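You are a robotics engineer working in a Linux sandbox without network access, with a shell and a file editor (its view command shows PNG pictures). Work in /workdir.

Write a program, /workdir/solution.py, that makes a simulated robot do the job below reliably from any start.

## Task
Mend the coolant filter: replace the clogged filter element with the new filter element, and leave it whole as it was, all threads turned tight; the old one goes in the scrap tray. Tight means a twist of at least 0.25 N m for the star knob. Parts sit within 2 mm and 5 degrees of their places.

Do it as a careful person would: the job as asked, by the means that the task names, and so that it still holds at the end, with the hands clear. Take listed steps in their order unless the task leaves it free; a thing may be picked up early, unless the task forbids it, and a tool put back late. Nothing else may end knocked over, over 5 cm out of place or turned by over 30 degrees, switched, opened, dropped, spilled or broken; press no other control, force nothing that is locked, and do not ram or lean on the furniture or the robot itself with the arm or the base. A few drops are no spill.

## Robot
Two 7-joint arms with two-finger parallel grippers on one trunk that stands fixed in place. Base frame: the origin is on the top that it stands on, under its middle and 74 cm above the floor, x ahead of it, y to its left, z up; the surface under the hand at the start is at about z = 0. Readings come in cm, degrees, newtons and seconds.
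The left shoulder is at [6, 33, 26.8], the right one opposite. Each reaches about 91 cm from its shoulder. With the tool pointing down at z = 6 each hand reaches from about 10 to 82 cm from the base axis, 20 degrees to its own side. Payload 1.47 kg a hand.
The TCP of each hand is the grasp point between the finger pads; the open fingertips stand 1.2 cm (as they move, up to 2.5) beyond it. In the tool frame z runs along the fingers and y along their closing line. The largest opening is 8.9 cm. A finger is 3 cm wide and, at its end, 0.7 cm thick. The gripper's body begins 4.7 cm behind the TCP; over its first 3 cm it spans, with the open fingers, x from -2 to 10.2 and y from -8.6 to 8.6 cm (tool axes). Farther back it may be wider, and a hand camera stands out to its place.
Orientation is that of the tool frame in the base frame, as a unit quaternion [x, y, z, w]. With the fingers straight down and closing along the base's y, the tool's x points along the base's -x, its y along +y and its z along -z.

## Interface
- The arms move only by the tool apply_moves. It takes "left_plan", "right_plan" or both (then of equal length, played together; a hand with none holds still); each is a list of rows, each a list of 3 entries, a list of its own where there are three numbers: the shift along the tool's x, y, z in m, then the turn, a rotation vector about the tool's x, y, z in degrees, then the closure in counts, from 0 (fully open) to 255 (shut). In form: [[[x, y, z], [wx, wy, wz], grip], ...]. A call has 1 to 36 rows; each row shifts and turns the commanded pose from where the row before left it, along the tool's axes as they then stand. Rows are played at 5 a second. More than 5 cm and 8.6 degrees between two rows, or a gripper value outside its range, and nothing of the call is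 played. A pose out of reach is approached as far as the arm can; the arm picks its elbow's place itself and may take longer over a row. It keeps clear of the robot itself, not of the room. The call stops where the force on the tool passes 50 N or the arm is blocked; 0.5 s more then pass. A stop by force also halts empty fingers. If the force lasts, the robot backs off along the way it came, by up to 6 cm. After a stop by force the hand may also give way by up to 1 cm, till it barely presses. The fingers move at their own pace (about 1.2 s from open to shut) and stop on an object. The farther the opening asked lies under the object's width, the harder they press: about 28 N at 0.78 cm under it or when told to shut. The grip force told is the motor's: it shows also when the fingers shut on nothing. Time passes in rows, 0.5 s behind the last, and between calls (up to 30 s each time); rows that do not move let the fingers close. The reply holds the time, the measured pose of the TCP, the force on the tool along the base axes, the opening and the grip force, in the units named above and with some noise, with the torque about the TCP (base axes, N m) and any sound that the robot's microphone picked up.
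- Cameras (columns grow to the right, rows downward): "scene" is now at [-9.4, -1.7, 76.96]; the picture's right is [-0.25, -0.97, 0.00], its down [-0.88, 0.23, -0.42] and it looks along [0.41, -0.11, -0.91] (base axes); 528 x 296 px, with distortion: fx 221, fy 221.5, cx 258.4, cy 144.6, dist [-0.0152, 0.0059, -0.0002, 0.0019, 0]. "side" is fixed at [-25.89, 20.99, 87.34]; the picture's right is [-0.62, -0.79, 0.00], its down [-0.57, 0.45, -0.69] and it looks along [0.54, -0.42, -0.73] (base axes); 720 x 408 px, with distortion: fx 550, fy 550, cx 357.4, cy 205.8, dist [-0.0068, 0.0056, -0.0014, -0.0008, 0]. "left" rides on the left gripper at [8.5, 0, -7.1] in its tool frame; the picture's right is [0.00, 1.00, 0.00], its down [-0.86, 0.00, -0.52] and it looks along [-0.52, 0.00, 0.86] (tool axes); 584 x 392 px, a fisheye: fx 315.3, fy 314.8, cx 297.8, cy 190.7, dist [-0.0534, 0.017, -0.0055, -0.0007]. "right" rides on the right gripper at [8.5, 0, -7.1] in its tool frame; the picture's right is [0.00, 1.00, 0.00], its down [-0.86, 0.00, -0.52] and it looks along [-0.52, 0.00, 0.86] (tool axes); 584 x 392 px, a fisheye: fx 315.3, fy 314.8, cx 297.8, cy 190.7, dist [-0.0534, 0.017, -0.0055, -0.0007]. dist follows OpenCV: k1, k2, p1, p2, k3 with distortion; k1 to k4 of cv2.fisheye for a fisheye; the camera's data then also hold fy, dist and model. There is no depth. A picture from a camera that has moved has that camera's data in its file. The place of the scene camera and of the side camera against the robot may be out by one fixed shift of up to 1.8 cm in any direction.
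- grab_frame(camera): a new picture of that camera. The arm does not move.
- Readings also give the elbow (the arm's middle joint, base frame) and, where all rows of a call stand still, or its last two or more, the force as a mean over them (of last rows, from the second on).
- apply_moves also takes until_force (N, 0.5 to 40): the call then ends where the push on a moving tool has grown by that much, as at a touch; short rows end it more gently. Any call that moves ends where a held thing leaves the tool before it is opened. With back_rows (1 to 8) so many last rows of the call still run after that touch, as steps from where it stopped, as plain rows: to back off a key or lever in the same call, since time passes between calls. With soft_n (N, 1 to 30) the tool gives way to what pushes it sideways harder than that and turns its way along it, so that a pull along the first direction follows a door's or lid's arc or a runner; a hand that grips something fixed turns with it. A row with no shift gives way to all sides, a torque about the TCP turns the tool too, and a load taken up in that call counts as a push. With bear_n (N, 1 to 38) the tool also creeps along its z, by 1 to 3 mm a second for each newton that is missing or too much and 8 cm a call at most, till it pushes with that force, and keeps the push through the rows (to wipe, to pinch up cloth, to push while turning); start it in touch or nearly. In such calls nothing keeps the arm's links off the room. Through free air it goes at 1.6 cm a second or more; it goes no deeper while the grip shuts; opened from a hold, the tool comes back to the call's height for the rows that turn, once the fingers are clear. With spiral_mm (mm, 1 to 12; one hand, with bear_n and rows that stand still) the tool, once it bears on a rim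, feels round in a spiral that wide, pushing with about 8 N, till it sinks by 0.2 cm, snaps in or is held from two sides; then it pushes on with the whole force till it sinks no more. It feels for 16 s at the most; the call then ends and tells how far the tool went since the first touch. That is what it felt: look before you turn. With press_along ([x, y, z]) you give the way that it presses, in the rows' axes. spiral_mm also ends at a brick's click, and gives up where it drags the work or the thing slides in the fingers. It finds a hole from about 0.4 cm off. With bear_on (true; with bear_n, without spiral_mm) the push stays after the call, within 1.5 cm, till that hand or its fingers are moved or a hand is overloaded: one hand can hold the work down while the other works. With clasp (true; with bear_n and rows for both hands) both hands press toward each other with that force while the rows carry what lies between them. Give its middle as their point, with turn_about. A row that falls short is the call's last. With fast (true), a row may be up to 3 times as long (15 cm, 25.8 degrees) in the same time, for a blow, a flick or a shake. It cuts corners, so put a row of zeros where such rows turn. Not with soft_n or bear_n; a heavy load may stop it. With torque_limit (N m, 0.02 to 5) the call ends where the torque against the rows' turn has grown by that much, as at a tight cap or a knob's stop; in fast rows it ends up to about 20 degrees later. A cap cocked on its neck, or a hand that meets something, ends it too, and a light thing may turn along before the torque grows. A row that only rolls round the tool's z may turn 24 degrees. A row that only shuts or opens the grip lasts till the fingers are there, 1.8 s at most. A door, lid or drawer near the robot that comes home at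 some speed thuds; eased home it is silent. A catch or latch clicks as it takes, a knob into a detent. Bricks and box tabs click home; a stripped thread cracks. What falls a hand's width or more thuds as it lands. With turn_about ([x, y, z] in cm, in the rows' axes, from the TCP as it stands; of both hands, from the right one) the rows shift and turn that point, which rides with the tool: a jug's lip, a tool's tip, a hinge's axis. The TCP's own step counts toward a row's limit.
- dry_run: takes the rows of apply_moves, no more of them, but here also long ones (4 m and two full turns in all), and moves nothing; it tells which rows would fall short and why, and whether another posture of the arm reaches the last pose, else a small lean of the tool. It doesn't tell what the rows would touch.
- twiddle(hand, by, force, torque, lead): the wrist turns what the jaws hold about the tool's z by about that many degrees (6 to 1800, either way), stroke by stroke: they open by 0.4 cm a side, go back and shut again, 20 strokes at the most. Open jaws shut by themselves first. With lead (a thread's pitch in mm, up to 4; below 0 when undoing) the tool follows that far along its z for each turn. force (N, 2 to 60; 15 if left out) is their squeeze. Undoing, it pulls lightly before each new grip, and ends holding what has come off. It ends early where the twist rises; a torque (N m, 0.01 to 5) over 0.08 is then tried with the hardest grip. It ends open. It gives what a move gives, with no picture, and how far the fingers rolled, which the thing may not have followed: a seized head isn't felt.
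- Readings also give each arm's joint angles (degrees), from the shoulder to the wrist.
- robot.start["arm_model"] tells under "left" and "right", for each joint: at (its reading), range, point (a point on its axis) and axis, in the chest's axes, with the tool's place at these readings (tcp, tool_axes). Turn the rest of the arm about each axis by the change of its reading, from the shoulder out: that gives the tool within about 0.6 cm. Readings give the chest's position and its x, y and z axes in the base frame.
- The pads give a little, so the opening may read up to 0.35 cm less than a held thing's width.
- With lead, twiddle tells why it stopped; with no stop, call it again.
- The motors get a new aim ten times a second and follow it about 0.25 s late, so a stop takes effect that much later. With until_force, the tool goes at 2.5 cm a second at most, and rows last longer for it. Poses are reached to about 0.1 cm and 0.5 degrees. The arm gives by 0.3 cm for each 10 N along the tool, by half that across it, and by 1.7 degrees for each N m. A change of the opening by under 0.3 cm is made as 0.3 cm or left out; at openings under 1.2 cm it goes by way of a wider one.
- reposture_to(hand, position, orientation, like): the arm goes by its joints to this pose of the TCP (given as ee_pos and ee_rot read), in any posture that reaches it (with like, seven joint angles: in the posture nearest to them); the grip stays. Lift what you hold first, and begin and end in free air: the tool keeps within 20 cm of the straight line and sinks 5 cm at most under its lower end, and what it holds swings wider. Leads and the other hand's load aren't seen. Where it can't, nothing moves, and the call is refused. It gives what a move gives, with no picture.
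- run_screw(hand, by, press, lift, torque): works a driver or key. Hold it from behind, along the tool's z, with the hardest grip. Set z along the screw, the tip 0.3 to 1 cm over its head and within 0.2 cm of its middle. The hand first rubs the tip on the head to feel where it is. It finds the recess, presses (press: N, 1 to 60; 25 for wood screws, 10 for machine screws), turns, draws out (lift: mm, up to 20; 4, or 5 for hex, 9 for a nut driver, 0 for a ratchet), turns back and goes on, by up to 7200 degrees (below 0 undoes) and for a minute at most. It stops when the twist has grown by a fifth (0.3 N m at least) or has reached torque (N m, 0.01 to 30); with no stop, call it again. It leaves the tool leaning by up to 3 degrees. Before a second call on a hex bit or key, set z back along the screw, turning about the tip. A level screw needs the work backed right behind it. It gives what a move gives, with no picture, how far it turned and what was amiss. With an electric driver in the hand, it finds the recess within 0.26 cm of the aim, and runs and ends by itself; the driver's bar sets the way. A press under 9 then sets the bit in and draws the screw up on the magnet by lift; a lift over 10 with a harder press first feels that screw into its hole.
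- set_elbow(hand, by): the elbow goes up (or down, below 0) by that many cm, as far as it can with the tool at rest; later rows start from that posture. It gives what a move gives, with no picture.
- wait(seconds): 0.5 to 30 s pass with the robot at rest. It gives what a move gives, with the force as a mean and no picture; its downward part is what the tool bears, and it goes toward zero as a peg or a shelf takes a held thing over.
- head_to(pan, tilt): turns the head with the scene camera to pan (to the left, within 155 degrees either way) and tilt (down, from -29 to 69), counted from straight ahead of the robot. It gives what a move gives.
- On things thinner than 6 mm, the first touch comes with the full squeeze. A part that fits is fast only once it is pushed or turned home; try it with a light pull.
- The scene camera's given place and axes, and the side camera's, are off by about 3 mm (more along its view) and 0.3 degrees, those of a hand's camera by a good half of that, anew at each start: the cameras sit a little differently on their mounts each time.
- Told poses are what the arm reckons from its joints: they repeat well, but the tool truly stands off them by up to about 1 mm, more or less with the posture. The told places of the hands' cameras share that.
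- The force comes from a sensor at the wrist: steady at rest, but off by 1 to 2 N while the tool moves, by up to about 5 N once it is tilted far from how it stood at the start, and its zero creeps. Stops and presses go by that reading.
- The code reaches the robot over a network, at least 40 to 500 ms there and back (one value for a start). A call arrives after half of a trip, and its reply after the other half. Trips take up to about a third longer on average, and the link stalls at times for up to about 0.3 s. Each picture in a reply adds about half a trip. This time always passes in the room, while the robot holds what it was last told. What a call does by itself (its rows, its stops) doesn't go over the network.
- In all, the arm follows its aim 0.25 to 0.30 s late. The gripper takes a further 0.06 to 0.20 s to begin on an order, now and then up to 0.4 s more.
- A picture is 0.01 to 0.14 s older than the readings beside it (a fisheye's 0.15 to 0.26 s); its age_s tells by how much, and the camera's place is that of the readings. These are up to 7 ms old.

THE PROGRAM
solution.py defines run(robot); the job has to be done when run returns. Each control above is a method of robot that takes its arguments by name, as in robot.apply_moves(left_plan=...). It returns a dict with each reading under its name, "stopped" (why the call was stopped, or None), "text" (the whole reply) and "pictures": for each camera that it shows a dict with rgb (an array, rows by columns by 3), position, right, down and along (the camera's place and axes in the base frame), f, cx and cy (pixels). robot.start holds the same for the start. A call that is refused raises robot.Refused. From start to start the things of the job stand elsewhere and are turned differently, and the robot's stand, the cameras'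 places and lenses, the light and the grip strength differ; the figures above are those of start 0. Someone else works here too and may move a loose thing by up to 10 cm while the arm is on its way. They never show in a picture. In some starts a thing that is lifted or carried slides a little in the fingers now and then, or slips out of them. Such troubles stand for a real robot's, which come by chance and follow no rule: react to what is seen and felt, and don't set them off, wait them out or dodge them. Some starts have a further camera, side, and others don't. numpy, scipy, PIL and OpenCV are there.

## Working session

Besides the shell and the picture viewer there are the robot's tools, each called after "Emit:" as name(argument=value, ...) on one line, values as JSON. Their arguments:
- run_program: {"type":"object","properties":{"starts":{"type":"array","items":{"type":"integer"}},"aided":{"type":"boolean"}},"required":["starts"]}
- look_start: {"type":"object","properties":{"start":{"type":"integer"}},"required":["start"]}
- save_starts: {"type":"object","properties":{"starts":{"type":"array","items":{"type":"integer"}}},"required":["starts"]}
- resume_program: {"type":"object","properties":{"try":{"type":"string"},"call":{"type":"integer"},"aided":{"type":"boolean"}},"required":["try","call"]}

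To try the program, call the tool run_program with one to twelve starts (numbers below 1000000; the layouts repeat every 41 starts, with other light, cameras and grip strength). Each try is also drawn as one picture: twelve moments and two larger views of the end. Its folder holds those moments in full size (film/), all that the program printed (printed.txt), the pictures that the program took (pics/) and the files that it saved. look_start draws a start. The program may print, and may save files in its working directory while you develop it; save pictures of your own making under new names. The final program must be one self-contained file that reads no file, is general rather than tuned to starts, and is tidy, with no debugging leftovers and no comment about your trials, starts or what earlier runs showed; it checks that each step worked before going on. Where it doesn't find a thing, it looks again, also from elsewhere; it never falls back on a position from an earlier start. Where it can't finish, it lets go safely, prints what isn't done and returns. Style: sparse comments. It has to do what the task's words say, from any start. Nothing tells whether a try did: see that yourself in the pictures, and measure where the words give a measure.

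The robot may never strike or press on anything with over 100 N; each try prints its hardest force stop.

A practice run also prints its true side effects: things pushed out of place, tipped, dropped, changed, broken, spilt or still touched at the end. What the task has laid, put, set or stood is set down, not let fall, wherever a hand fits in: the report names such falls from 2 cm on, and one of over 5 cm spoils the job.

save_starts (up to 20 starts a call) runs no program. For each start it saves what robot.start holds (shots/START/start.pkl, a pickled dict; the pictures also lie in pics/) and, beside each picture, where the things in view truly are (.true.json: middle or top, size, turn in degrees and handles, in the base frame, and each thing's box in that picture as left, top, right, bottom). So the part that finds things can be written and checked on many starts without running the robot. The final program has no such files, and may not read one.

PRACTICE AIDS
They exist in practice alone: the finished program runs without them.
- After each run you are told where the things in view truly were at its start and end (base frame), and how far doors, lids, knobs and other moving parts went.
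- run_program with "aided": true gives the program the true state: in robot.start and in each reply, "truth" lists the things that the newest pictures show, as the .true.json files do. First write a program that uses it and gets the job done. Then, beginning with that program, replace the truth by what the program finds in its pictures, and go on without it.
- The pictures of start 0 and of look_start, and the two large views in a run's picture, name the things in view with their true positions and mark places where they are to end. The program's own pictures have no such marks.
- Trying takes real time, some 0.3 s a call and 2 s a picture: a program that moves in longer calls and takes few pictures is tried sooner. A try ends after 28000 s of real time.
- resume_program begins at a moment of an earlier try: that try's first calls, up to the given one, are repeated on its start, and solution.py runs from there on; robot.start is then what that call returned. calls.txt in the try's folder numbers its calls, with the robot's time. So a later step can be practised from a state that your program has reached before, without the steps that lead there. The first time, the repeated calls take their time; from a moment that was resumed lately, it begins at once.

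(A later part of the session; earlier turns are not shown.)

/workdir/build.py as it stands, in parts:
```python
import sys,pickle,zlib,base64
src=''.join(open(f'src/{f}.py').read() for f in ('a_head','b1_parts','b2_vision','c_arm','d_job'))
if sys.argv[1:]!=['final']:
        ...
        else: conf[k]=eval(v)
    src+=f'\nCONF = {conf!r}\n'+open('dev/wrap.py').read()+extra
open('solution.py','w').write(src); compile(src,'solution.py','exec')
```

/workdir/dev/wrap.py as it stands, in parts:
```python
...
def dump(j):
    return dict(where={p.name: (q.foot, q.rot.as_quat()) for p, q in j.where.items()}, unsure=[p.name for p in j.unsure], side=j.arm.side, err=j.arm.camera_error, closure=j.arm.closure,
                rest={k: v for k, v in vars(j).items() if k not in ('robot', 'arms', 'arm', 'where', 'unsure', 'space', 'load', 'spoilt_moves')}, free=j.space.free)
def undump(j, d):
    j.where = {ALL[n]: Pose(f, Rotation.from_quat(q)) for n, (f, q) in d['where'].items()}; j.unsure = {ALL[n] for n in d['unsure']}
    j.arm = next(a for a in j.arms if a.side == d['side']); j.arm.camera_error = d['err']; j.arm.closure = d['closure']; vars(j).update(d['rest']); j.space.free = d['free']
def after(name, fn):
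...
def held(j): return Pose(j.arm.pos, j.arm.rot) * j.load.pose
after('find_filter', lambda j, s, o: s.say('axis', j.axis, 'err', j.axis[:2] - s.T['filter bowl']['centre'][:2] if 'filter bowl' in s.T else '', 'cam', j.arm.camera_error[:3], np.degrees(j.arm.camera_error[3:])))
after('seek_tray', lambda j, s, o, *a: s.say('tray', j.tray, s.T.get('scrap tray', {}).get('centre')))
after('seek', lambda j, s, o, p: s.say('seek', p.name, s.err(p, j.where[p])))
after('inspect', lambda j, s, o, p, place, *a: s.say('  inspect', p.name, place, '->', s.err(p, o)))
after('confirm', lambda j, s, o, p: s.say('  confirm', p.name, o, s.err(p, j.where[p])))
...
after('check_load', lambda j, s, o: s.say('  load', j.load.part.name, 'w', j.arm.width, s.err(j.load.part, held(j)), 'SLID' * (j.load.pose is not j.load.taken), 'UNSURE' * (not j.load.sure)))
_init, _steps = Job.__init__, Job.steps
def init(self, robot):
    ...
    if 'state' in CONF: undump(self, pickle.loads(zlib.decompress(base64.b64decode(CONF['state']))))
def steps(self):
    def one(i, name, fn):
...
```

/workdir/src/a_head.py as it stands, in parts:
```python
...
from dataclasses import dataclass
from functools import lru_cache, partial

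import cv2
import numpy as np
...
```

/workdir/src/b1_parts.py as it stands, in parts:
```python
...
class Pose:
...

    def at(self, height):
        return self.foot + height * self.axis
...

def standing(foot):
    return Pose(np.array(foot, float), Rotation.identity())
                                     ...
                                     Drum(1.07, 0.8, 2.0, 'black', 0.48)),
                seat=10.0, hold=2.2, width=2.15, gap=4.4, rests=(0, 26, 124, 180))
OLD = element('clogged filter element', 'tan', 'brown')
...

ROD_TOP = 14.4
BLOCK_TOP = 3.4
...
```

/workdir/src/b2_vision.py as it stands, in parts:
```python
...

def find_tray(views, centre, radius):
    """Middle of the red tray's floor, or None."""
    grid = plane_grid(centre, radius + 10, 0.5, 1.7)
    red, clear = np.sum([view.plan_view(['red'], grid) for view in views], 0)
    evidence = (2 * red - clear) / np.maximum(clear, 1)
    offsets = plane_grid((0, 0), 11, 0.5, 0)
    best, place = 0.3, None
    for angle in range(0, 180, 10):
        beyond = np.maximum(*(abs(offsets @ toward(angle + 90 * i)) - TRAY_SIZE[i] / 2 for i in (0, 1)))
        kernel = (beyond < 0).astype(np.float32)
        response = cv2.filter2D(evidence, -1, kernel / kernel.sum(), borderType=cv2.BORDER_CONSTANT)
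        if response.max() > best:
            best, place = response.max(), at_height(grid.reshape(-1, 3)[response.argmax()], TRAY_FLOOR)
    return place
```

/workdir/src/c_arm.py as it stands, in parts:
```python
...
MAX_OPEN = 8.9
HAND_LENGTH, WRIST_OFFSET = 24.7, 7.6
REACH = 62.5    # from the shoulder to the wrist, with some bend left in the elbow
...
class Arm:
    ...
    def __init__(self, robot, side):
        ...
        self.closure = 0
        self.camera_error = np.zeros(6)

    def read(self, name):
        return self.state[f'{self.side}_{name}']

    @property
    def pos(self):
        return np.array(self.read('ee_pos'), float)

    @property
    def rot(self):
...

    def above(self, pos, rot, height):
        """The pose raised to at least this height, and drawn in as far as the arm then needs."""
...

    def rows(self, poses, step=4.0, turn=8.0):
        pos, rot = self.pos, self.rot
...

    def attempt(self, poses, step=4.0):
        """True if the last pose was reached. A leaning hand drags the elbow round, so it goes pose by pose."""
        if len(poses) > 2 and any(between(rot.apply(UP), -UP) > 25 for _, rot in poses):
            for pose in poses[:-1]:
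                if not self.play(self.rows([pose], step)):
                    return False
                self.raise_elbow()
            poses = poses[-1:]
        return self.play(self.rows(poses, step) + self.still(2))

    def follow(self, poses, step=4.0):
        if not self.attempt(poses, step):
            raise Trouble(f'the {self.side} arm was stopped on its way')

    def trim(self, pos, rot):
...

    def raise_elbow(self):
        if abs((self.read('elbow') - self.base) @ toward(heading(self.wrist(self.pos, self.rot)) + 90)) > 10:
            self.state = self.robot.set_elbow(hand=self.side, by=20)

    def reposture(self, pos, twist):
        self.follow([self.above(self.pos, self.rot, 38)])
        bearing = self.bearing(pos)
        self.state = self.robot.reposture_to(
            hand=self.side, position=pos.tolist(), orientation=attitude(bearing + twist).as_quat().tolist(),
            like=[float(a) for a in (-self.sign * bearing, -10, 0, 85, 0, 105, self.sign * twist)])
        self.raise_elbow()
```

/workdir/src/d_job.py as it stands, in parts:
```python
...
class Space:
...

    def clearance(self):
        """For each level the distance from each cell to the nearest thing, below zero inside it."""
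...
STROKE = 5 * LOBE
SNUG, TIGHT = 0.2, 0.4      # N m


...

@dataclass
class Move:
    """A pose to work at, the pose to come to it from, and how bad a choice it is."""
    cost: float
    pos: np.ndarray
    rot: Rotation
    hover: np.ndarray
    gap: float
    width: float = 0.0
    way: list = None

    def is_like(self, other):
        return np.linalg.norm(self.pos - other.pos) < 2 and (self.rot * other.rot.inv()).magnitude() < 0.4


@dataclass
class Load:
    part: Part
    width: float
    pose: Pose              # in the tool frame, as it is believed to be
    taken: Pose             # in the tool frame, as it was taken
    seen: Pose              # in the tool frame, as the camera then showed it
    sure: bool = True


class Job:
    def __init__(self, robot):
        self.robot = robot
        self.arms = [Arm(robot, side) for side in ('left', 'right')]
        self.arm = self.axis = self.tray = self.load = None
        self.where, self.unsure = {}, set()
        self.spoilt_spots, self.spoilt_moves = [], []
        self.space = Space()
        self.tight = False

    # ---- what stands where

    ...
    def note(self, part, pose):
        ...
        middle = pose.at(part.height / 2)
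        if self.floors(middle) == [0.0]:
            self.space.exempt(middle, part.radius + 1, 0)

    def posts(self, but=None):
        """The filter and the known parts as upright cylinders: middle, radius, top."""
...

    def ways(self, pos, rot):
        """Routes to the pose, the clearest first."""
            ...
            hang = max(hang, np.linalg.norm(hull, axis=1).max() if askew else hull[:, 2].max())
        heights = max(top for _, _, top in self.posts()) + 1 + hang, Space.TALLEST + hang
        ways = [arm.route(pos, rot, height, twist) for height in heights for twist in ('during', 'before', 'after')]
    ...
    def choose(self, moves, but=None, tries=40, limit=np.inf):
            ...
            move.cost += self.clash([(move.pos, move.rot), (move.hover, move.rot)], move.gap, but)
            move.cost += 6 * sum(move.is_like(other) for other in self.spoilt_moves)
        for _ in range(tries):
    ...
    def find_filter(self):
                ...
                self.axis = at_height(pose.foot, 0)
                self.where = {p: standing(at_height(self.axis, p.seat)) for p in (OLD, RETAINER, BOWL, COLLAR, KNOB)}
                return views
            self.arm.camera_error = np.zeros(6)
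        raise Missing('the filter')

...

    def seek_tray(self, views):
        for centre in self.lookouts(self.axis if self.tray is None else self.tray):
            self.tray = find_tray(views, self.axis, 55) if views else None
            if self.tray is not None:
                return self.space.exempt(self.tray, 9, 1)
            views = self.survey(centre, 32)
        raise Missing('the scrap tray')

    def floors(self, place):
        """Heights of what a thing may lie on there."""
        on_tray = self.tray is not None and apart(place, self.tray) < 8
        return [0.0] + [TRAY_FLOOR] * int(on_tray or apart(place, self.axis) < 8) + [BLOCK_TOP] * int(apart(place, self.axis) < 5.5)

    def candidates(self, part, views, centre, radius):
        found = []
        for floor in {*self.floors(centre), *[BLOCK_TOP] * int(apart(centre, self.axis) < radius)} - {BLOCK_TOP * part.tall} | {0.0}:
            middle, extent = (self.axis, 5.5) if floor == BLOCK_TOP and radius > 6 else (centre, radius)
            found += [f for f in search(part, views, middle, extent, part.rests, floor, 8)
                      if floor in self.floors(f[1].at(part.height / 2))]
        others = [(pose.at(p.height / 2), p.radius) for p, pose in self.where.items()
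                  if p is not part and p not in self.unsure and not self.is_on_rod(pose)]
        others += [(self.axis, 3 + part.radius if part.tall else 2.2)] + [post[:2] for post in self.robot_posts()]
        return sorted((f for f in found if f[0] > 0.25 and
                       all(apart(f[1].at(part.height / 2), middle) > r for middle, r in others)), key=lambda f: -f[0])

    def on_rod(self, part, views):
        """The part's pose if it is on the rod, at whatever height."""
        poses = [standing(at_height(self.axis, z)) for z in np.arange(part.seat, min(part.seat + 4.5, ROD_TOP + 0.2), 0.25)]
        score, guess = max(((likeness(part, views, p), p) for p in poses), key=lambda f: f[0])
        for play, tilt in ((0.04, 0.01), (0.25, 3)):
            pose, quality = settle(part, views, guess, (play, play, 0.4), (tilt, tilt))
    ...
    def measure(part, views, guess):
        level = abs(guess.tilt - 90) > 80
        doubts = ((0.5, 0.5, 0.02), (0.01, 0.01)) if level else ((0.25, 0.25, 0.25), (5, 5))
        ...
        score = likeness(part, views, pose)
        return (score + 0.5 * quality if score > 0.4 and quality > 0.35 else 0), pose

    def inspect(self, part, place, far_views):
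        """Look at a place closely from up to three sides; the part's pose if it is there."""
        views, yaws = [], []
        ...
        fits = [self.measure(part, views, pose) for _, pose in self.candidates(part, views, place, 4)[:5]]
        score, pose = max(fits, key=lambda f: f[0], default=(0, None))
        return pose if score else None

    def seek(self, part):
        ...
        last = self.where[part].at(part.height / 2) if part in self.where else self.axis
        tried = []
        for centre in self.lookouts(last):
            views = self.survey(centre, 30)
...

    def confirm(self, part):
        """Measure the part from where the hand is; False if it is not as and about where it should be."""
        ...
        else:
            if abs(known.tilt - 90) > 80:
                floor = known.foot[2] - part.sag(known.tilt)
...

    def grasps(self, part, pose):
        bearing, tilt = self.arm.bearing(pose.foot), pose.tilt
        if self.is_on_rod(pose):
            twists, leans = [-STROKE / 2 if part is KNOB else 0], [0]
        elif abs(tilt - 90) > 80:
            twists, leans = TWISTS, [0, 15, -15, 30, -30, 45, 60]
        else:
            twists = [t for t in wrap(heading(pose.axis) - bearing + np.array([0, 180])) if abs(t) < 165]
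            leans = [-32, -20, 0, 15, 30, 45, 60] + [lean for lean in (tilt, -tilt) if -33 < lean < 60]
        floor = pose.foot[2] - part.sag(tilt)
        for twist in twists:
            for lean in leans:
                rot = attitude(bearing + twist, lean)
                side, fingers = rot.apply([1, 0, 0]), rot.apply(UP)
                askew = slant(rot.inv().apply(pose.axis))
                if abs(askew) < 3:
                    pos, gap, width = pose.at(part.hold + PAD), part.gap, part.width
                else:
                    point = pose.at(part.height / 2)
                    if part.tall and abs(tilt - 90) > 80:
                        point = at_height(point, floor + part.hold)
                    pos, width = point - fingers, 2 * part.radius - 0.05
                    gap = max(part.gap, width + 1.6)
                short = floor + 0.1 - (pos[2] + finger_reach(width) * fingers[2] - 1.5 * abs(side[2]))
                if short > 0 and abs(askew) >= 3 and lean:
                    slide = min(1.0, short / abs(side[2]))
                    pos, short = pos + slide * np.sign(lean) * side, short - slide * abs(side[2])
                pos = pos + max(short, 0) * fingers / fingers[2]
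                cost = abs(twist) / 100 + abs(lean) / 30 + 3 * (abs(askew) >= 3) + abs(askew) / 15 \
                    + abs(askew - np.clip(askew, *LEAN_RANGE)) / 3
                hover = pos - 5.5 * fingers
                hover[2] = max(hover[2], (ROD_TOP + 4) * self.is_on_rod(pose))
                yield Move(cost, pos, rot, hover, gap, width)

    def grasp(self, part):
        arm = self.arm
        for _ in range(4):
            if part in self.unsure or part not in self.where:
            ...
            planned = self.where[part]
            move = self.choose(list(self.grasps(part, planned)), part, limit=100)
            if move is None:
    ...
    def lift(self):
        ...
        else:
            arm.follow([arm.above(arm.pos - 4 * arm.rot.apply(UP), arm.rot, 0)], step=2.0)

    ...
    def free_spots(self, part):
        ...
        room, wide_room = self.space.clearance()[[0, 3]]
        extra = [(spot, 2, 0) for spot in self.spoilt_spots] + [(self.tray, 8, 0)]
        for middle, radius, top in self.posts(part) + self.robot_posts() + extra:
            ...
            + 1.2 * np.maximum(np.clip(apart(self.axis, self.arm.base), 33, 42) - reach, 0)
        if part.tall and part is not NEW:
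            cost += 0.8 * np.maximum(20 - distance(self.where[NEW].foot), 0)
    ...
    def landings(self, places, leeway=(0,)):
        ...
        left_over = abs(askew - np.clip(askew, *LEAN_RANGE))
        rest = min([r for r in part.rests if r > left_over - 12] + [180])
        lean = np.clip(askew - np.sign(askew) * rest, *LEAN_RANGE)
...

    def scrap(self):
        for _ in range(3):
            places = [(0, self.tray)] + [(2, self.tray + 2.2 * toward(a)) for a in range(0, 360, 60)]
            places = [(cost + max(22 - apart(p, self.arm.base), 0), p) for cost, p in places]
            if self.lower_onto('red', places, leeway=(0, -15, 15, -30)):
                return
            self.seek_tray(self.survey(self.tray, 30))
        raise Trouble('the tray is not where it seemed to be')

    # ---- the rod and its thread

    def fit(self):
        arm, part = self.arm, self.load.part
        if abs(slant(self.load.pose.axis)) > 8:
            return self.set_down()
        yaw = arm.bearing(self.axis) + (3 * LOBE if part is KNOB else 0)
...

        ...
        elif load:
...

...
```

```bash
cd /workdir; cp -r src src_017; cat > dev/ed1.py <<'E'
import re
def sub(f,a,b,n=1):
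    p=f'src/{f}.py'; s=open(p).read(); assert s.count(a)>=1,(f,a[:60]); assert n==0 or s.count(a)==n,(f,a[:60],s.count(a)); open(p,'w').write(s.replace(a,b))
def swap(f,start,end,b):
    p=f'src/{f}.py'; s=open(p).read(); i=s.index(start); j=s.index(end,i+1) if end else len(s); open(p,'w').write(s[:i]+b+s[j:])
E
cat > /tmp/e.py <<'E'
exec(open('dev/ed1.py').read())
sub('b1_parts','rests=(0, 26, 124, 180)','rests=(0, 26, 128, 180)')
sub('b1_parts','''def standing(foot):''','''@dataclass
class Block:
    """A thing on the bench: an oblong of these half sides, grown by the radius. If hollow, only its wall."""
    middle: np.ndarray
    top: float
    radius: float = 0.0
    half: tuple = (0, 0)
    yaw: float = 0.0
    hollow: bool = False

    def distance(self, points):
        beyond = abs((points - self.middle) @ toward(self.yaw + np.array([0, 90])).T) - self.half
        return np.linalg.norm(np.maximum(beyond, 0), axis=-1) + np.minimum(beyond.max(-1), 0) - self.radius

    def depth(self, points):
        """How far the deepest of the points lies within 1 cm of it."""
        distance = abs(self.distance(points)) - 0.2 if self.hollow else self.distance(points)
        return max(1 + np.minimum(-distance, self.top - points[:, 2]).max(), 0)


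def standing(foot):''')
swap('b1_parts','ROD_TOP = 14.4','PAD = ','''ROD_TOP, BLOCK_TOP, PLATE_TOP = 14.4, 3.4, 0.4
PLATE, BLOCK, PORTS = (7.1, 3.8), (4.2, 3.8), (7.0, 0.9)        # half sides
TRAY, TRAY_FLOOR, TRAY_TOP = (6.35, 5.6), 0.4, 3.0
''')
swap('b2_vision','def find_tray','','''def find_tray(views, centre, radius):
    """The red tray, or None."""
    grid = plane_grid(centre, radius + 10, 0.5, 1.7)
    red, clear = np.sum([view.plan_view(['red'], grid) for view in views], 0)
    evidence = (2 * red - clear) / np.maximum(clear, 1)
    best, tray = 0.3, None
    for yaw in range(0, 180, 5):
        outside = Block(np.zeros(3), 0, 0, TRAY, yaw).distance(plane_grid((0, 0), 11, 0.5, 0))
        kernel = ramp(0.4 - outside, 0.8)
        response = cv2.filter2D(evidence, -1, kernel / kernel.sum(), borderType=cv2.BORDER_CONSTANT)
        if response.max() > best:
            middle = at_height(grid.reshape(-1, 3)[response.argmax()], TRAY_FLOOR)
            best, tray = response.max(), Block(middle, TRAY_TOP, 0, TRAY, yaw, hollow=True)
    return tray


def find_base(views, axis):
    """The plate, the block and the ports that the filter stands on."""
    grid = plane_grid(axis, 9, 0.2, PLATE_TOP)
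    bench = np.max([view.plan_view(['bench'], grid)[0] for view in views], 0)
    yaw = min(range(180), key=lambda a: np.sum(bench * ramp(-Block(axis, 0, 0.3, PLATE, a).distance(grid), 1)))
    return [Block(axis, top, 0, half, yaw) for top, half in ((PLATE_TOP, PLATE), (BLOCK_TOP, BLOCK), (2.9, PORTS))]
''')
# ---- arm
sub('c_arm','HAND_LENGTH, WRIST_OFFSET = 24.7, 7.6','UPPER_ARM, FOREARM, WRIST_OFFSET, HAND_LENGTH = 29.8, 35.1, 7.6, 24.7')
sub('c_arm','''        self.camera_error = np.zeros(6)
''','''        self.camera_error = np.zeros(6)
        self.elbow_room = UPPER_ARM     # how far the elbow may stand out to its side of the shoulder
''')
swap('c_arm','    def above(','    def rows(','''    def overhang(self, pos, rot):
        """How far the raised elbow stands beyond its room at this pose."""
        wrist = self.wrist(pos, rot)
        span = np.linalg.norm(wrist)
        bend = np.arccos(np.clip((UPPER_ARM ** 2 + span ** 2 - FOREARM ** 2) / (2 * UPPER_ARM * span), -1, 1))
        return self.sign * toward(heading(wrist))[1] * UPPER_ARM * np.cos(np.arcsin(wrist[2] / span) + bend) - self.elbow_room

    def eased(self, pos, rot):
        """The pose drawn in or pushed out as far as the arm's reach and the elbow's room need."""
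        wrist = self.wrist(pos, rot)
        outward = toward(heading(wrist))
        spare = np.sqrt(max(REACH ** 2 - wrist[2] ** 2, 0)) - np.hypot(*wrist[:2])
        shifts = (s for s in np.arange(0, min(spare, 20)) if self.overhang(pos + s * outward, rot) <= 0)
        return pos + next(shifts, min(spare, 0)) * outward, rot

    def route(self, pos, rot, height, twist='during'):
        """Poses that go up, swing round the shoulder with the fingers down, and come down again.

        The wrist turns before, during or after the swing.
        """
        first, last = self.polar(self.pos, self.rot), self.polar(pos, rot)
        up, over = (np.r_[p[:2], max(p[2], height), p[3], 0] for p in (first, last))
        twisting = np.arange(5) == 3
        corner = {'before': np.where(twisting, over, up), 'during': up, 'after': np.where(twisting, up, over)}[twist]
        poses = []
        for start, end in zip((first, up, corner, over), (up, corner, over, last)):
            steps = int(np.ceil(np.max(abs(end - start) / [10, 12, 10, 30, 12]) - 0.03))
            for radius, bearing, z, turn, lean in np.linspace(start, end, steps + 1)[1:]:
                poses.append(self.eased(self.base + radius * toward(bearing) + z * UP, attitude(bearing + turn, lean)))
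        return poses[:-1] + [(pos, rot)]

''')
swap('c_arm','    def attempt(','    def follow(','''    def attempt(self, poses, step=4.0):
        """True if the last pose was reached. Halts to see to the elbow where the hand leans or room is short."""
        leg = []
        for pos, rot in poses[:-1]:
            leg.append((pos, rot))
            if between(rot.apply(UP), -UP) > 5 or self.overhang(pos, rot) > -3:
                allowed = max(self.read('elbow')[1] * self.sign, self.shoulder[1] * self.sign + self.elbow_room + 2.5)
                arrived, leg = self.play(self.rows(leg, step)), []
                self.raise_elbow()
                if not arrived or self.read('elbow')[1] * self.sign > allowed + 0.3:
                    return False
        return self.play(self.rows(leg + poses[-1:], step) + self.still(2))

''')
swap('c_arm','    def raise_elbow(','        bearing = self.bearing(pos)\n        self.state','''    def raise_elbow(self):
        elbow = self.sign * (self.read('elbow') - self.shoulder)
        astray = elbow @ toward(heading(self.wrist(self.pos, self.rot)) + 90)
        if abs(astray) > 10 or (astray > 2 and elbow[1] > self.elbow_room - 4):
            self.state = self.robot.set_elbow(hand=self.side, by=20)

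    def rise(self, height):
        goal = self.eased(at_height(self.pos, max(self.pos[2], height)), attitude(self.bearing(self.pos) + self.twist))
        return self.attempt(self.route(*goal, height))

    def reposture(self, pos, twist):
        if not self.rise(38) and self.pos[2] < 25:
            raise Trouble(f'the {self.side} arm cannot rise')
''')
# ---- job
sub('d_job','''    def clearance(self):''','''    def extent(self, sign):
        """How far out to this side the bench has been seen beside the robot; a wall may stand there."""
        seen = cv2.erode(self.free[0].astype(np.uint8), np.ones((3, 3))) > 0
        return 1 + np.max(sign * self.cells[seen & (self.cells[..., 0] < 35)][:, 1], initial=0)

    def clearance(self):''')
sub('d_job','''self.arm = self.axis = self.tray = self.load = None
''','''self.arm = self.axis = self.tray = self.load = None
        self.base = []
''')
sub('d_job',"        self.tight = False\n\n    # ---- what","        self.tight = self.laid = False\n\n    # ---- what")
swap('d_job','    def posts(','    def ways(','''    def things(self, but=None):
        """The filter, the tray and the parts that are known."""
        things = [Block(self.axis, ROD_TOP, 0.6)] + self.base + [self.tray] * (self.tray is not None)
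        for part, pose in self.where.items():
            if part is not but and not (self.load and self.load.part is part):
                top, middle = hull_points(part, pose)[:, 2].max(), pose.at(part.height / 2)
                lying = Block(middle, top, 0, (part.height / 2, part.radius), heading(pose.axis))
                things.append(lying if part.tall and pose.tilt > 30 else Block(middle, top, part.radius))
        return things

    def body(self):
        return [Block(np.zeros(3), 80, 5)] + [Block(arm.base, 35, 6) for arm in self.arms]

    def strain(self, pos, rot):
        """How badly the arm would be stretched or folded, or its elbow stand out or be dragged round."""
        arm = self.arm
        wrist = arm.wrist(pos, rot)
        fold = np.clip(apart(self.axis, arm.base), 33, 38) - WRIST_OFFSET - np.hypot(*wrist[:2])
        drag = rot.apply(UP) @ toward(heading(wrist) + 90)
        return 2 * max(np.linalg.norm(wrist) - REACH, 0) + 0.25 * max(fold, 0) + 16 * drag ** 2 \\
            + 2.5 * max(arm.overhang(pos, rot) + 5 * abs(drag), 0)

    def clash(self, poses, gap, but=None):
        """How badly the arm would meet things at these poses; the robot keeps clear of itself anyway."""
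        points = np.vstack([pos + rot.apply(hand_points(round(gap, 1))) for pos, rot in poses])
        depths = np.array([thing.depth(points) for thing in self.things(but)])
        return self.space.clash(points) + 30 * max(-points[:, 2].min(), 0) + max(self.strain(*pose) for pose in poses) \\
            + np.sum(2 * depths ** 2 + 30 * np.maximum(depths - 0.8, 0)) + sum(0.6 * b.depth(points) for b in self.body())

''')
sub('d_job','max(top for _, _, top in self.posts())','max(thing.top for thing in self.things())')
sub('d_job','move.cost += 6 * sum(','move.cost += 10 * sum(')
sub('d_job','''                self.where = {p: standing(at_height(self.axis, p.seat)) for p in (OLD, RETAINER, BOWL, COLLAR, KNOB)}
''','''                self.where = {p: standing(at_height(self.axis, p.seat)) for p in (OLD, RETAINER, BOWL, COLLAR, KNOB)}
                self.base = find_base(close, self.axis)
                self.arm.elbow_room = max(self.space.extent(self.arm.sign) - abs(self.arm.shoulder[1]) - ELBOW_GAP, 0)
''')
sub('d_job',"SNUG, TIGHT = 0.2, 0.4      # N m","SNUG, TIGHT = 0.2, 0.4      # N m\nELBOW_GAP = 14")
swap('d_job','    def seek_tray(','    def on_rod(','''    def seek_tray(self, views):
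        for centre in self.lookouts(self.tray.middle if self.tray else self.axis):
            tray = find_tray(views, self.axis, 55) if views else None
            if tray:
                self.tray = tray
                return self.space.exempt(tray.middle, 9, 1)
            views = self.survey(centre, 32)
        raise Missing('the scrap tray')

    def floors(self, place):
        """Heights of what a thing may lie on there."""
        under = [(TRAY_FLOOR, self.tray)] * (self.tray is not None) + [(block.top, block) for block in self.base[:2]]
        return {0.0} | {z for z, thing in under if thing.distance(place) < 0.8}

    def candidates(self, part, views, centre, radius):
        regions = [(0.0, centre, radius), (TRAY_FLOOR, self.tray.middle, 8), (PLATE_TOP, self.axis, 8), (BLOCK_TOP, self.axis, 5.5)]
        found = []
        for floor, middle, extent in regions[:3 if part.tall else 4]:
            if radius < 10:
                middle, extent = centre, radius * (floor in self.floors(centre))
            if extent:
                found += [f for f in search(part, views, middle, extent, part.rests, floor, 8 if extent > 10 else 4)
                          if floor in self.floors(f[1].at(part.height / 2))]
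        others = [Block(pose.at(p.height / 2), 0, p.radius) for p, pose in self.where.items()
                  if p is not part and p not in self.unsure and not self.is_on_rod(pose)]
        others += [Block(self.axis, 0, 3 + part.radius if part.tall else 2.2)] + self.body()
        return sorted((f for f in found if f[0] > 0.25 and all(b.distance(f[1].at(part.height / 2)) > 0 for b in others)),
                      key=lambda f: -f[0])

''')
sub('d_job',"if self.floors(middle) == [0.0]:","if self.floors(middle) == {0.0}:")
sub('d_job','''from up to three sides; the part's pose if it is there."""''','''from up to three sides; how sure it is that the part is there, and its pose."""''')
sub('d_job','''        score, pose = max(fits, key=lambda f: f[0], default=(0, None))
        return pose if score else None
''','''        return max(fits, key=lambda f: f[0], default=(0, None))
''')
swap('d_job','        tried = []\n','    def confirm(','''        tried, best = [], (0, None)
        for centre in self.lookouts(last):
            views = self.survey(centre, 30)
            pose = self.on_rod(part, views) if views and apart(centre, self.axis) < 12 else None
            if pose:
                return self.note(part, pose)
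            found = [(score, guess.at(part.height / 2)) for score, guess in self.candidates(part, views, centre, 45)]
            places = []
            for _, place in sorted(found, key=lambda f: apart(f[1], last) / 150 - f[0]):
                if all(apart(place, other) > 3 for other in tried + places):
                    places.append(place)
            for place in places[:2]:
                tried.append(place)
                best = max(best, self.inspect(part, place, views), key=lambda f: f[0])
                if best[0] > 0.9:
                    return self.note(part, best[1])
        if best[0] < 0.65:
            raise Missing(f'the {part.name}')
        self.note(part, best[1])

''')
swap('d_job','    def grasps(','    def grasp(','''    def grasps(self, part, pose):
        bearing, tilt = self.arm.bearing(pose.foot), pose.tilt
        if self.is_on_rod(pose):
            ways = [(-STROKE / 2 if part is KNOB else 0, 0, 0, 0)]
        elif abs(tilt - 90) > 80:
            ways = product(TWISTS, [0], [0, 15, -15, 30, -30, 45, 60], [0] if part.tall else [0, -0.7, 0.7])
        else:
            ways = product(wrap(heading(pose.axis) - bearing + np.array([0, 180])), [0, -18, 18],
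                           [-32, -20, 0, 15, 30, 45, 60] + [lean for lean in (tilt, -tilt) if -33 < lean < 60],
                           np.array([0, -0.7, 0.7]) * (1 + part.tall))
        floor = pose.foot[2] - part.sag(tilt)
        for twist, skew, lean, offset in ways:
            rot = attitude(bearing + twist + skew, lean)
            side, fingers = rot.apply([1, 0, 0]), rot.apply(UP)
            askew = slant(attitude(bearing + twist, lean).inv().apply(pose.axis))
            if abs(askew) < 3:
                pos, gap, width = pose.at(part.hold + PAD), part.gap, part.width
            else:
                point = pose.at(part.height / 2)
                if part.tall and abs(tilt - 90) > 80:
                    point = at_height(point, floor + part.hold)
                pos, width = point - fingers, 2 * part.radius - 0.05
                gap = min(max(part.gap, width + 1.6 + abs(skew) / 18), MAX_OPEN)
            pos = pos + offset * toward(bearing + twist)
            short = floor + 0.1 - (pos[2] + finger_reach(width) * fingers[2] - 1.5 * abs(side[2]))
            if short > 0 and abs(askew) >= 3 and lean:
                slide = min(1.0, short / abs(side[2]))
                pos, short = pos + slide * np.sign(lean) * side, short - slide * abs(side[2])
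            pos = pos + max(short, 0) * fingers / fingers[2]
            cost = abs(twist) / 100 + abs(lean) / 30 + abs(skew) / 3 + 4 * bool(offset) + 3 * (abs(askew) >= 3) \\
                + abs(askew) / 15 + abs(askew - np.clip(askew, *LEAN_RANGE)) / 3
            hover = pos - 5.5 * fingers
            hover[2] = max(hover[2], (ROD_TOP + 4) * self.is_on_rod(pose))
            if abs(twist + skew) < 165 and not (offset and abs(lean) > 20):
                yield Move(cost, pos, rot, hover, gap, width)

''')
sub('a_head','from functools import lru_cache, partial\n','from functools import lru_cache, partial\nfrom itertools import product\n')
sub('d_job','part, limit=100)','part, limit=150)')
sub('d_job','arm.follow([arm.above(arm.pos - 4 * arm.rot.apply(UP), arm.rot, 0)], step=2.0)','arm.follow([(arm.pos - 4 * arm.rot.apply(UP), arm.rot)], step=2.0)')
swap('d_job','        extra = [(spot, 2, 0)','        if part.tall and part is not NEW','''        for thing in self.things(part) + self.body() + [Block(spot, 0, 2) for spot in self.spoilt_spots]:
            room = np.minimum(room, thing.distance(cells) - 3 * (thing.top > 7))
        reach = distance(self.arm.base)
        least = 48 if abs(slant(self.load.pose.axis)) > 20 else np.clip(apart(self.axis, self.arm.base), 33, 42)
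        cost = 0.3 * distance(self.axis) + 2 * np.maximum(7 - room, 0) + 0.5 * np.maximum(14 - wide_room, 0) \\
            + np.maximum(12 - cells[..., 0], 0) + 2 * np.maximum(reach - 56, 0) + 1.2 * np.maximum(least - reach, 0)
''')
sub('d_job','r > left_over - 12','r > left_over - 15')
swap('d_job','    def scrap(','    # ---- the rod','''    def scrap(self):
        for _ in range(3):
            middle = self.tray.middle
            places = [(0, middle)] + [(2, middle + 2.2 * toward(a)) for a in range(0, 360, 60)]
            places = [(cost + max(22 - apart(p, self.arm.base), 0), p) for cost, p in places]
            self.laid = self.lower_onto('red', places, leeway=(0, -15, 15, -30))
            if self.laid:
                return
            self.seek_tray(self.survey(middle, 30))
        raise Trouble('the tray is not where it seemed to be')

''')
sub('d_job','''        if abs(slant(self.load.pose.axis)) > 8:
            return self.set_down()
''','''        if not self.load.is_square():
            return self.set_down()
''')
swap('d_job','        off = self.load.pose.at(part.hold)','            return self.set_down()\n        arm.trim','''        if not self.load.is_square():
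''')
sub('d_job','''    sure: bool = True
''','''    sure: bool = True

    def is_square(self):
        """Whether it sits well enough in the fingers to go onto the rod."""
        held, taken = (pose.at(self.part.hold) for pose in (self.pose, self.taken))
        return self.sure and abs(slant(self.pose.axis)) < 6 and abs(held[0]) < 0.5 and held[2] - taken[2] < self.part.height / 4 + 0.15
''')
sub('d_job','return apart(self.where[part].at(part.height / 2), self.tray) < 5.5','return self.laid and self.tray.distance(self.where[part].at(part.height / 2)) < -1')
sub('d_job','self.seek_tray(self.survey(self.tray, 30))','self.seek_tray(self.survey(self.tray.middle, 30))')
sub('d_job','self.survey(self.tray, 26,','self.survey(self.tray.middle, 26,')
sub('d_job','find_tray(views, self.tray, 12)','find_tray(views, self.tray.middle, 12)')
sub('d_job','apart(tray, self.tray) > 3','apart(tray.middle, self.tray.middle) > 3')
sub('d_job','self.arm.attempt([self.arm.above(self.arm.pos, self.arm.rot, 30)])','self.arm.rise(30)')
E
python3 /tmp/e.py && grep -n "above(\|posts\|self.tray\b[^.]" src/*.py | cut -c1-160
```

```text
src/d_job.py:115:        self.arm = self.axis = self.tray = self.load = None
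src/d_job.py:148:        things = [Block(self.axis, ROD_TOP, 0.6)] + self.base + [self.tray] * (self.tray is not None)
src/d_job.py:284:        for centre in self.lookouts(self.tray.middle if self.tray else self.axis):
src/d_job.py:287:                self.tray = tray
src/d_job.py:294:        under = [(TRAY_FLOOR, self.tray)] * (self.tray is not None) + [(block.top, block) for block in self.base[:2]]
src/d_job.py:641:        def above(foot_height):
src/d_job.py:645:        self.travel(*above(ROD_TOP + 1.2))
src/d_job.py:650:        arm.trim(*above(ROD_TOP + 0.5))
src/d_job.py:651:        pos, rot = above(part.seat)
```

```bash
cd /workdir; cat > /tmp/e.py <<'E'
exec(open('dev/ed1.py').read())
sub('d_job',"self.tight = self.laid = False","self.tight = False")
sub('d_job',"""            self.laid = self.lower_onto('red', places, leeway=(0, -15, 15, -30))
            if self.laid:
""","""            if self.lower_onto('red', places, leeway=(0, -15, 15, -30)):
""")
sub('d_job','return self.laid and self.tray.distance','return self.tray.distance')
sub('c_arm','min(spare, 20)','min(spare, 30)')
swap('d_job','    def recover(','    def steps(','''    def recover(self):
        """After a mishap: set down what is still held, or note that it is lost. True if it fell."""
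        load = self.load
        if self.holding():
            self.lift()
            self.set_down()
        elif load:
            self.where[load.part] = standing(at_height(self.arm.pos, 0))
            self.unsure.add(load.part)
            self.load = None
            return True
        return False

    def step(self, part, put, done):
        fell = False
        for attempt in range(12):
            try:
                fell |= self.recover()
                if attempt % 4 == 3:
                    self.arm.reposture(at_height(self.axis, 36), 0)
                if part in self.unsure or part not in self.where:
                    self.seek(part)
                    if done == self.is_scrapped:
                        self.seek_tray(self.survey(self.tray.middle, 30))
                fell &= done != self.is_aside and attempt < 6       # what has fallen into its place is set down anew
                if done(part) and not fell:
                    return
                self.take(part)
                put()
                fell = False
            except (Trouble, self.robot.Refused) as trouble:
                print(f'Trying again: {trouble}')
        raise Trouble(f'the {part.name} could not be brought to its place')

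''')
sub('d_job','''        return (score + 0.5 * quality if score > 0.4 and quality > 0.35 else 0), pose
''','''        good = score > 0.4 and quality > 0.35 and level == is_level(pose)
        return good * (score + 0.5 * quality), pose
''')
sub('d_job','level = abs(guess.tilt - 90) > 80','level = is_level(guess)')
sub('d_job','if abs(known.tilt - 90) > 80:','if is_level(known):')
sub('d_job','elif abs(tilt - 90) > 80:','elif is_level(pose):')
sub('d_job','part.tall and abs(tilt - 90) > 80','part.tall and is_level(pose)')
for f in ('d_job',):
    p=f'src/{f}.py'; s=open(p).read(); s=re.sub(r'is_level\((\w+)\)',r'\1.level',s); open(p,'w').write(s)
sub('b1_parts','''    def at(self, height):''','''    @property
    def level(self):
        return abs(self.tilt - 90) > 80

    def at(self, height):''')
s=open('dev/wrap.py').read()
s=s.replace("'spoilt_moves')}, free=j.space.free)","'spoilt_moves', 'base', 'tray')}, free=j.space.free, base=[vars(b) for b in j.base], tray=vars(j.tray), room=j.arm.elbow_room)")
s=s.replace("j.space.free = d['free']","j.space.free = d['free']; j.base = [Block(**b) for b in d['base']]; j.tray = Block(**d['tray']); j.arm.elbow_room = d['room']")
s=s.replace("s.say('tray', j.tray, s.T.get('scrap tray', {}).get('centre'))","s.say('tray', j.tray.middle, j.tray.yaw, s.T.get('scrap tray', {}).get('centre'), s.T.get('scrap tray', {}).get('yaw'))")
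s=s.replace("'->', s.err(p, o)))","'->', round(o[0], 2), s.err(p, o[1])))")
s=s.replace("'cam', j.arm.camera_error[:3]","'base', j.base[0].yaw, 'room', j.arm.elbow_room, 'cam', j.arm.camera_error[:3]")
s=s.replace("_init, _steps =","""def chosen(j, s, m, *a):
    if m and j.base and (m.cost > 4 and len(a) > 1 or j.load and abs(slant(j.load.pose.axis)) > 8): s.say('    move', round(m.cost, 1), 'polar', j.arm.polar(m.pos, m.rot).round(), 'overhang', round(j.arm.overhang(m.pos, m.rot)))
after('choose', chosen)
_init, _steps =""")
open('dev/wrap.py','w').write(s)
E
python3 /tmp/e.py; cat > dev/t1.py <<'E'
import sys; sys.path.insert(0,'dev')
exec(open('dev/off.py').read())
import pickle
for run in sorted(glob.glob('runs/017_*')):
    P=load(run); err=np.array(P[8]['err']); vs=[view(p,err) for p in P[:6]]; d=pickle.load(open(run+'/ck1.pkl','rb'))[1]
    T={}; [T.update(p['T']) for p in P[:6]]; t=time.time(); tr=find_tray(vs[:3],d['rest']['axis'],55); b=find_base(vs,d['rest']['axis'])
    sp=Space(); sp.free=d['free']
    print(run[5:],b[0].yaw,T['filter bowl']['yaw'],'tray',(tr.middle-T['scrap tray']['centre'])[:2],round(wrap(2*(tr.yaw-T['scrap tray']['yaw']))/2),sp.extent(1),round(time.time()-t,1))
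E
python3 dev/t1.py
```

```text
017_start1 90 -90.0 tray [ 0.12 -0.48] 2 47.0 0.9
017_start16 90 -90.0 tray [ 0.4  -0.56] -2 52.0 0.8
017_start20 90 -90.0 tray [ 0.26 -0.61] -1 46.0 0.9
017_start22 134 -45.0 tray [ 0.17 -0.47] -1 70.0 1.0
017_start28 90 -90.0 tray [0.31 0.02] -1 53.0 0.9
017_start36 90 -90.0 tray [ 0.18 -0.6 ] -2 58.0 1.0
017_start39 90 -90.0 tray [-0.55  0.35] 2 47.0 0.9
017_start4 90 -90.0 tray [ 0.33 -0.24] 0 57.0 1.0
017_start43 90 -90.0 tray [-0.3  -0.42] -2 101.0 1.0
017_start6 90 -90.0 tray [ 0.11 -0.56] -2 57.0 1.1
017_start7 90 -90.0 tray [-0.14 -0.19] -2 58.0 1.2
017_start9 90 -90.0 tray [ 0.32 -0.18] -2 47.0 1.0
```

```bash
cd /workdir; python3 build.py cap=900 stop=4 with=inj drops=2 seed=1 "among=[1,3]"
```

```text
(no output)
```

Emit:
run_program(starts=[9,43], aided=true)

```text
start 9: the program ran to its end; ended at 33 s after 22 calls; force stops 0; side effects: none; picture: runs/022_start9/film.png
truly, at the start (base frame, cm): new filter element middle [19.1, -15.3, 3.2], turned -169.0 degrees; filter bowl middle [29.5, -10.5, 8.1], turned -90.0 degrees; sealing collar middle [29.5, -10.5, 13.2], turned -90.0 degrees; star knob middle [29.5, -10.5, 14.8], turned -90.0 degrees; filter scrap top [31.7, -29.3, 0.4], turned -93.0 degrees; leaflet middle [58.5, -14.9, 13.3], turned -76.0 degrees; white plug middle [24.1, -52.5, 0.6], turned -90.0 degrees; white air tube middle [38.5, -52.3, 0.4]; red plug middle [24.1, -58.0, 0.6], turned -90.0 degrees; red air tube middle [38.5, -57.8, 0.4]; scrap tray middle [31.7, -29.3, 1.5], turned -93.0 degrees; yellow plug middle [24.1, -63.5, 0.6], turned -90.0 degrees; yellow air tube middle [38.5, -63.3, 0.4]; white plug middle [52.9, -52.5, 0.6], turned -90.0 degrees; red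 plug middle [52.9, -58.0, 0.6], turned -90.0 degrees
truly, at the end (base frame, cm): new filter element middle [19.1, -15.3, 3.2], turned -169.0 degrees; filter bowl middle [29.5, -10.5, 8.1], turned -90.0 degrees; sealing collar middle [29.5, -10.5, 13.2], turned -90.0 degrees; star knob middle [29.5, -10.5, 14.8], turned -90.0 degrees; filter scrap top [31.7, -29.3, 0.4], turned -93.0 degrees; scrap tray middle [31.7, -29.3, 1.5], turned -93.0 degrees; leaflet middle [58.5, -14.9, 13.3], turned -76.0 degrees
Traceback (most recent call last):
ValueError: need at least one array to concatenate

start 43: the program ran to its end; ended at 204 s after 97 calls; force stops 0; side effects: none; picture: runs/022_start43/film.png
truly, at the start (base frame, cm): new filter element middle [10.6, 55.0, 3.2], turned 61.0 degrees; filter bowl middle [29.5, 49.5, 8.1], turned -90.0 degrees; sealing collar middle [29.5, 49.5, 13.2], turned -90.0 degrees; star knob middle [29.5, 49.5, 14.8], turned -90.0 degrees; filter scrap top [22.3, 27.9, 0.4], turned -123.0 degrees; red plug middle [24.1, 2.0, 0.6], turned -90.0 degrees; red air tube middle [38.5, 2.2, 0.4]; white plug middle [24.1, 7.5, 0.6], turned -90.0 degrees; white air tube middle [38.5, 7.7, 0.4]; yellow plug middle [24.1, -3.5, 0.6], turned -90.0 degrees; yellow air tube middle [38.5, -3.3, 0.4]; red plug middle [52.9, 2.0, 0.6], turned -90.0 degrees; white plug middle [52.9, 7.5, 0.6], turned -90.0 degrees; yellow plug middle [52.9, -3.5, 0.6], turned -90.0 degrees; scrap tray middle [22.3, 27.9, 1.5], turned -123.0 degrees
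truly, at the end (base frame, cm): new filter element middle [10.6, 55.0, 3.2], turned 61.0 degrees; filter bowl middle [29.5, 49.5, 8.1], turned -90.0 degrees; sealing collar middle [29.5, 49.5, 13.2], turned -90.0 degrees; star knob middle [29.8, 64.4, 1.3], turned -55.0 degrees; filter scrap top [22.3, 27.9, 0.4], turned -123.0 degrees; leaflet middle [60.9, 46.7, 13.3], turned -93.0 degrees
Trying again: the left arm was stopped on its way
Traceback (most recent call last):
ValueError: need at least one array to concatenate
```

```bash
cd /workdir; tail -22 runs/022_start9/notes.txt | cut -c1-170; cat runs/022_start43/notes.txt | head -20| cut -c1-170;  tail -22 runs/022_start43/log.txt | cut -c1-260
```

```text
    self.take(part)
    ~~~~~~~~~^^^^^^
  File "solution.py", line 1274, in take
    self.grasp(part)
    ~~~~~~~~~~^^^^^^
  File "solution.py", line 1170, in grasp
    move = self.choose(list(self.grasps(part, planned)), part, limit=150)
  File "solution.py", line 1601, in w
    o = orig(self, *a, **k); fn(self, self.robot, o, *a); return o
  File "solution.py", line 936, in choose
    move.way = self.ways(move.hover, move.rot)[0]
               ~~~~~~~~~^^^^^^^^^^^^^^^^^^^^^^
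  File "solution.py", line 916, in ways
    costs = [self.clash(way[:-1], arm.width) + 0.4 * i for i, way in enumerate(ways)]
             ~~~~~~~~~~^^^^^^^^^^^^^^^^^^^^^
  File "solution.py", line 900, in clash
    points = np.vstack([pos + rot.apply(hand_points(round(gap, 1))) for pos, rot in poses])
    return _nx.concatenate(arrs, 0, dtype=dtype, casting=casting)
           ~~~~~~~~~~~~~~~^^^^^^^^^^^^^^^^^^^^^^^^^^^^^^^^^^^^^^^
ValueError: need at least one array to concatenate
[22 t33] END real 66 {'apply_moves': 32, 'reposture_to': 7, 'dry_run': 4, 'grab_frame': 15} cpu 8
[0 t0] STEP 0 find the filter, the tray and the new element  real 0
[0 t0] drops planned {1, 3}
[24 t40] axis [29.51 49.48  0.  ] err [ 0.01 -0.02] base 90 room 53.97999999999999 cam [-0.08  0.12 -0.41] [-0.27 -0.1  -0.07]
[24 t40] tray [22.01 27.48  0.4 ] 55 [22.3, 27.9, 1.5] -123.0
[24 t40] STEP 1 take off the star knob  real 75
[30 t57]   confirm star knob True [29.51 49.48 14.85] err [ 0.01 -0.02  0.05] tilt 0/0
[38 t70]   took star knob w 3.84 [29.53 49.48 14.85] err [ 0.03 -0.02  0.05] tilt 0/0 seen-taken [-0.15  0.    0.05] 0.4
[81 t172]   took star knob w 3.81 [29.51 49.47 16.09] err [ 0.01 -0.03  0.19] tilt 0/0 seen-taken [-0.08 -0.    0.25] -0.4
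[87 t186] DROP star knob at [29.96 64.02 12.8 ]
Trying again: the left arm was stopped on its way
Traceback (most recent call last):
  File "solution.py", line 1631, in run
    try: real_run(s)
         ~~~~~~~~^^^
  File "solution.py", line 1540, in run
    steps[0][1]()
    ~~~~~~~~~~~^^
  File "solution.py", line 1623, in one
    fn()
    ~~^^
75 is_loose<unscrew<take<one apply l  t 160.9 [29.5, 49.49, 17.5] F [2.76, 2.42, -7.53] Tz 0.03 w 3.81 28.1 J [-77, -43, 39, 155, 29, 64, 104] 
76 is_loose<unscrew<take<one apply l  t 161.9 [29.5, 49.49, 17.5] F [0.7, 0.9, -3.4] Tz 0.03 w 3.81 27.7 J [-77, -43, 39, 155, 29, 64, 104] 
77 new_grip<unscrew<take<one apply l  t 165.9 [29.43, 49.5, 17.55] F [-0.1, 0.1, -0.6] Tz 0.0 w 5.39 0.0 J [-24, -34, -11, 156, -7, 58, -123] 
78 grip<new_grip<unscrew<take apply l  t 167.5 [29.55, 49.53, 17.59] F [1.56, -0.31, -0.62] Tz 0.01 w 3.81 27.8 J [-24, -34, -11, 156, -7, 58, -123] 
79 unscrew<take<one apply l  t 170.9 [29.51, 49.51, 17.62] F [-0.19, 0.14, -0.03] Tz 0.0 w 3.81 27.6 J [-77, -43, 39, 155, 29, 64, 104] 
80 is_loose<unscrew<take<one apply l  t 172.5 [29.5, 49.47, 17.87] F [-0.13, 0.0, -0.8] Tz 0.0 w 3.81 27.8 J [-77, -44, 39, 154, 29, 65, 104] 
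81 look<note_load<unscrew<take PIC
#   took star knob w 3.81 [29.51 49.47 16.09] err [ 0.01 -0.03  0.19] tilt 0/0 seen-taken [-0.08 -0.    0.25] -0.4
82 attempt<lift<take<one apply l  t 174.5 [29.48, 49.46, 18.48] F [-0.21, 0.01, -0.83] Tz 0.0 w 3.81 27.9 J [-77, -44, 38, 154, 28, 66, 104] 
83 raise_elbow<choose<lower_onto<set_down set_e l {'by': 20} t 176.1 [29.49, 49.48, 18.44] F [-0.4, 0.0, -0.9] Tz -0.01 w 3.81 28.0 J [-57, -37, 20, 155, 14, 61, 116] left hand out of reach, approached as far as the arm can: row 1
85 attempt<lower_onto<set_down<one apply l  t 181.6 [29.96, 64.02, 12.79] F [0.02, 0.14, -0.95] Tz -0.01 w 5.27 0.0 J [-46, -6, -7, 142, -1, 45, 1] heard: thud
86 attempt<lower_onto<set_down<one apply l  t 183.4 [29.96, 64.02, 12.8] F [-0.21, 0.0, -0.7] Tz -0.01 w 0.0 22.9 J [-46, -6, -7, 142, -1, 45, 1] 
87 attempt<lower_onto<set_down<one wait l {'seconds': 2} t 186.2 [29.96, 64.02, 12.8] F [-0.22, -0.01, -0.66] Tz 0.0 w 0.0 22.3 J [-46, -6, -7, 142, -1, 45, 1] 
# DROP star knob at [29.96 64.02 12.8 ]
88 grip<seek<one apply l  t 188.5 [29.96, 64.02, 12.79] F [-0.17, 0.01, -0.63] Tz 0.0 w 8.87 0.0 J [-46, -6, -7, 142, -1, 45, 1] 
90 attempt<survey<seek<one apply l  t 193.7 [29.96, 64.0, 30.02] F [-0.36, -0.01, -0.49] Tz -0.01 w 8.87 0.1 J [-32, -18, -18, 122, -6, 75, -115] 
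91 look<look_past_load<survey<seek PIC
93 attempt<survey<seek<one apply l  t 198.8 [29.94, 64.01, 30.01] F [-0.11, 0.16, -0.53] Tz 0.0 w 8.87 0.1 J [-46, -17, -6, 122, -2, 74, 1] 
94 look<look_past_load<survey<seek PIC
96 attempt<survey<seek<one apply l  t 204.0 [29.95, 64.02, 30.01] F [-0.34, 0.35, -0.64] Tz -0.01 w 8.87 0.1 J [-62, -17, 8, 122, 3, 75, 118] 
97 look<look_past_load<survey<seek PIC
# END real 375 {'apply_moves': 281, 'reposture_to': 11, 'set_elbow': 15, 'dry_run': 10, 'grab_frame': 30, 'wait': 3} cpu 26
```

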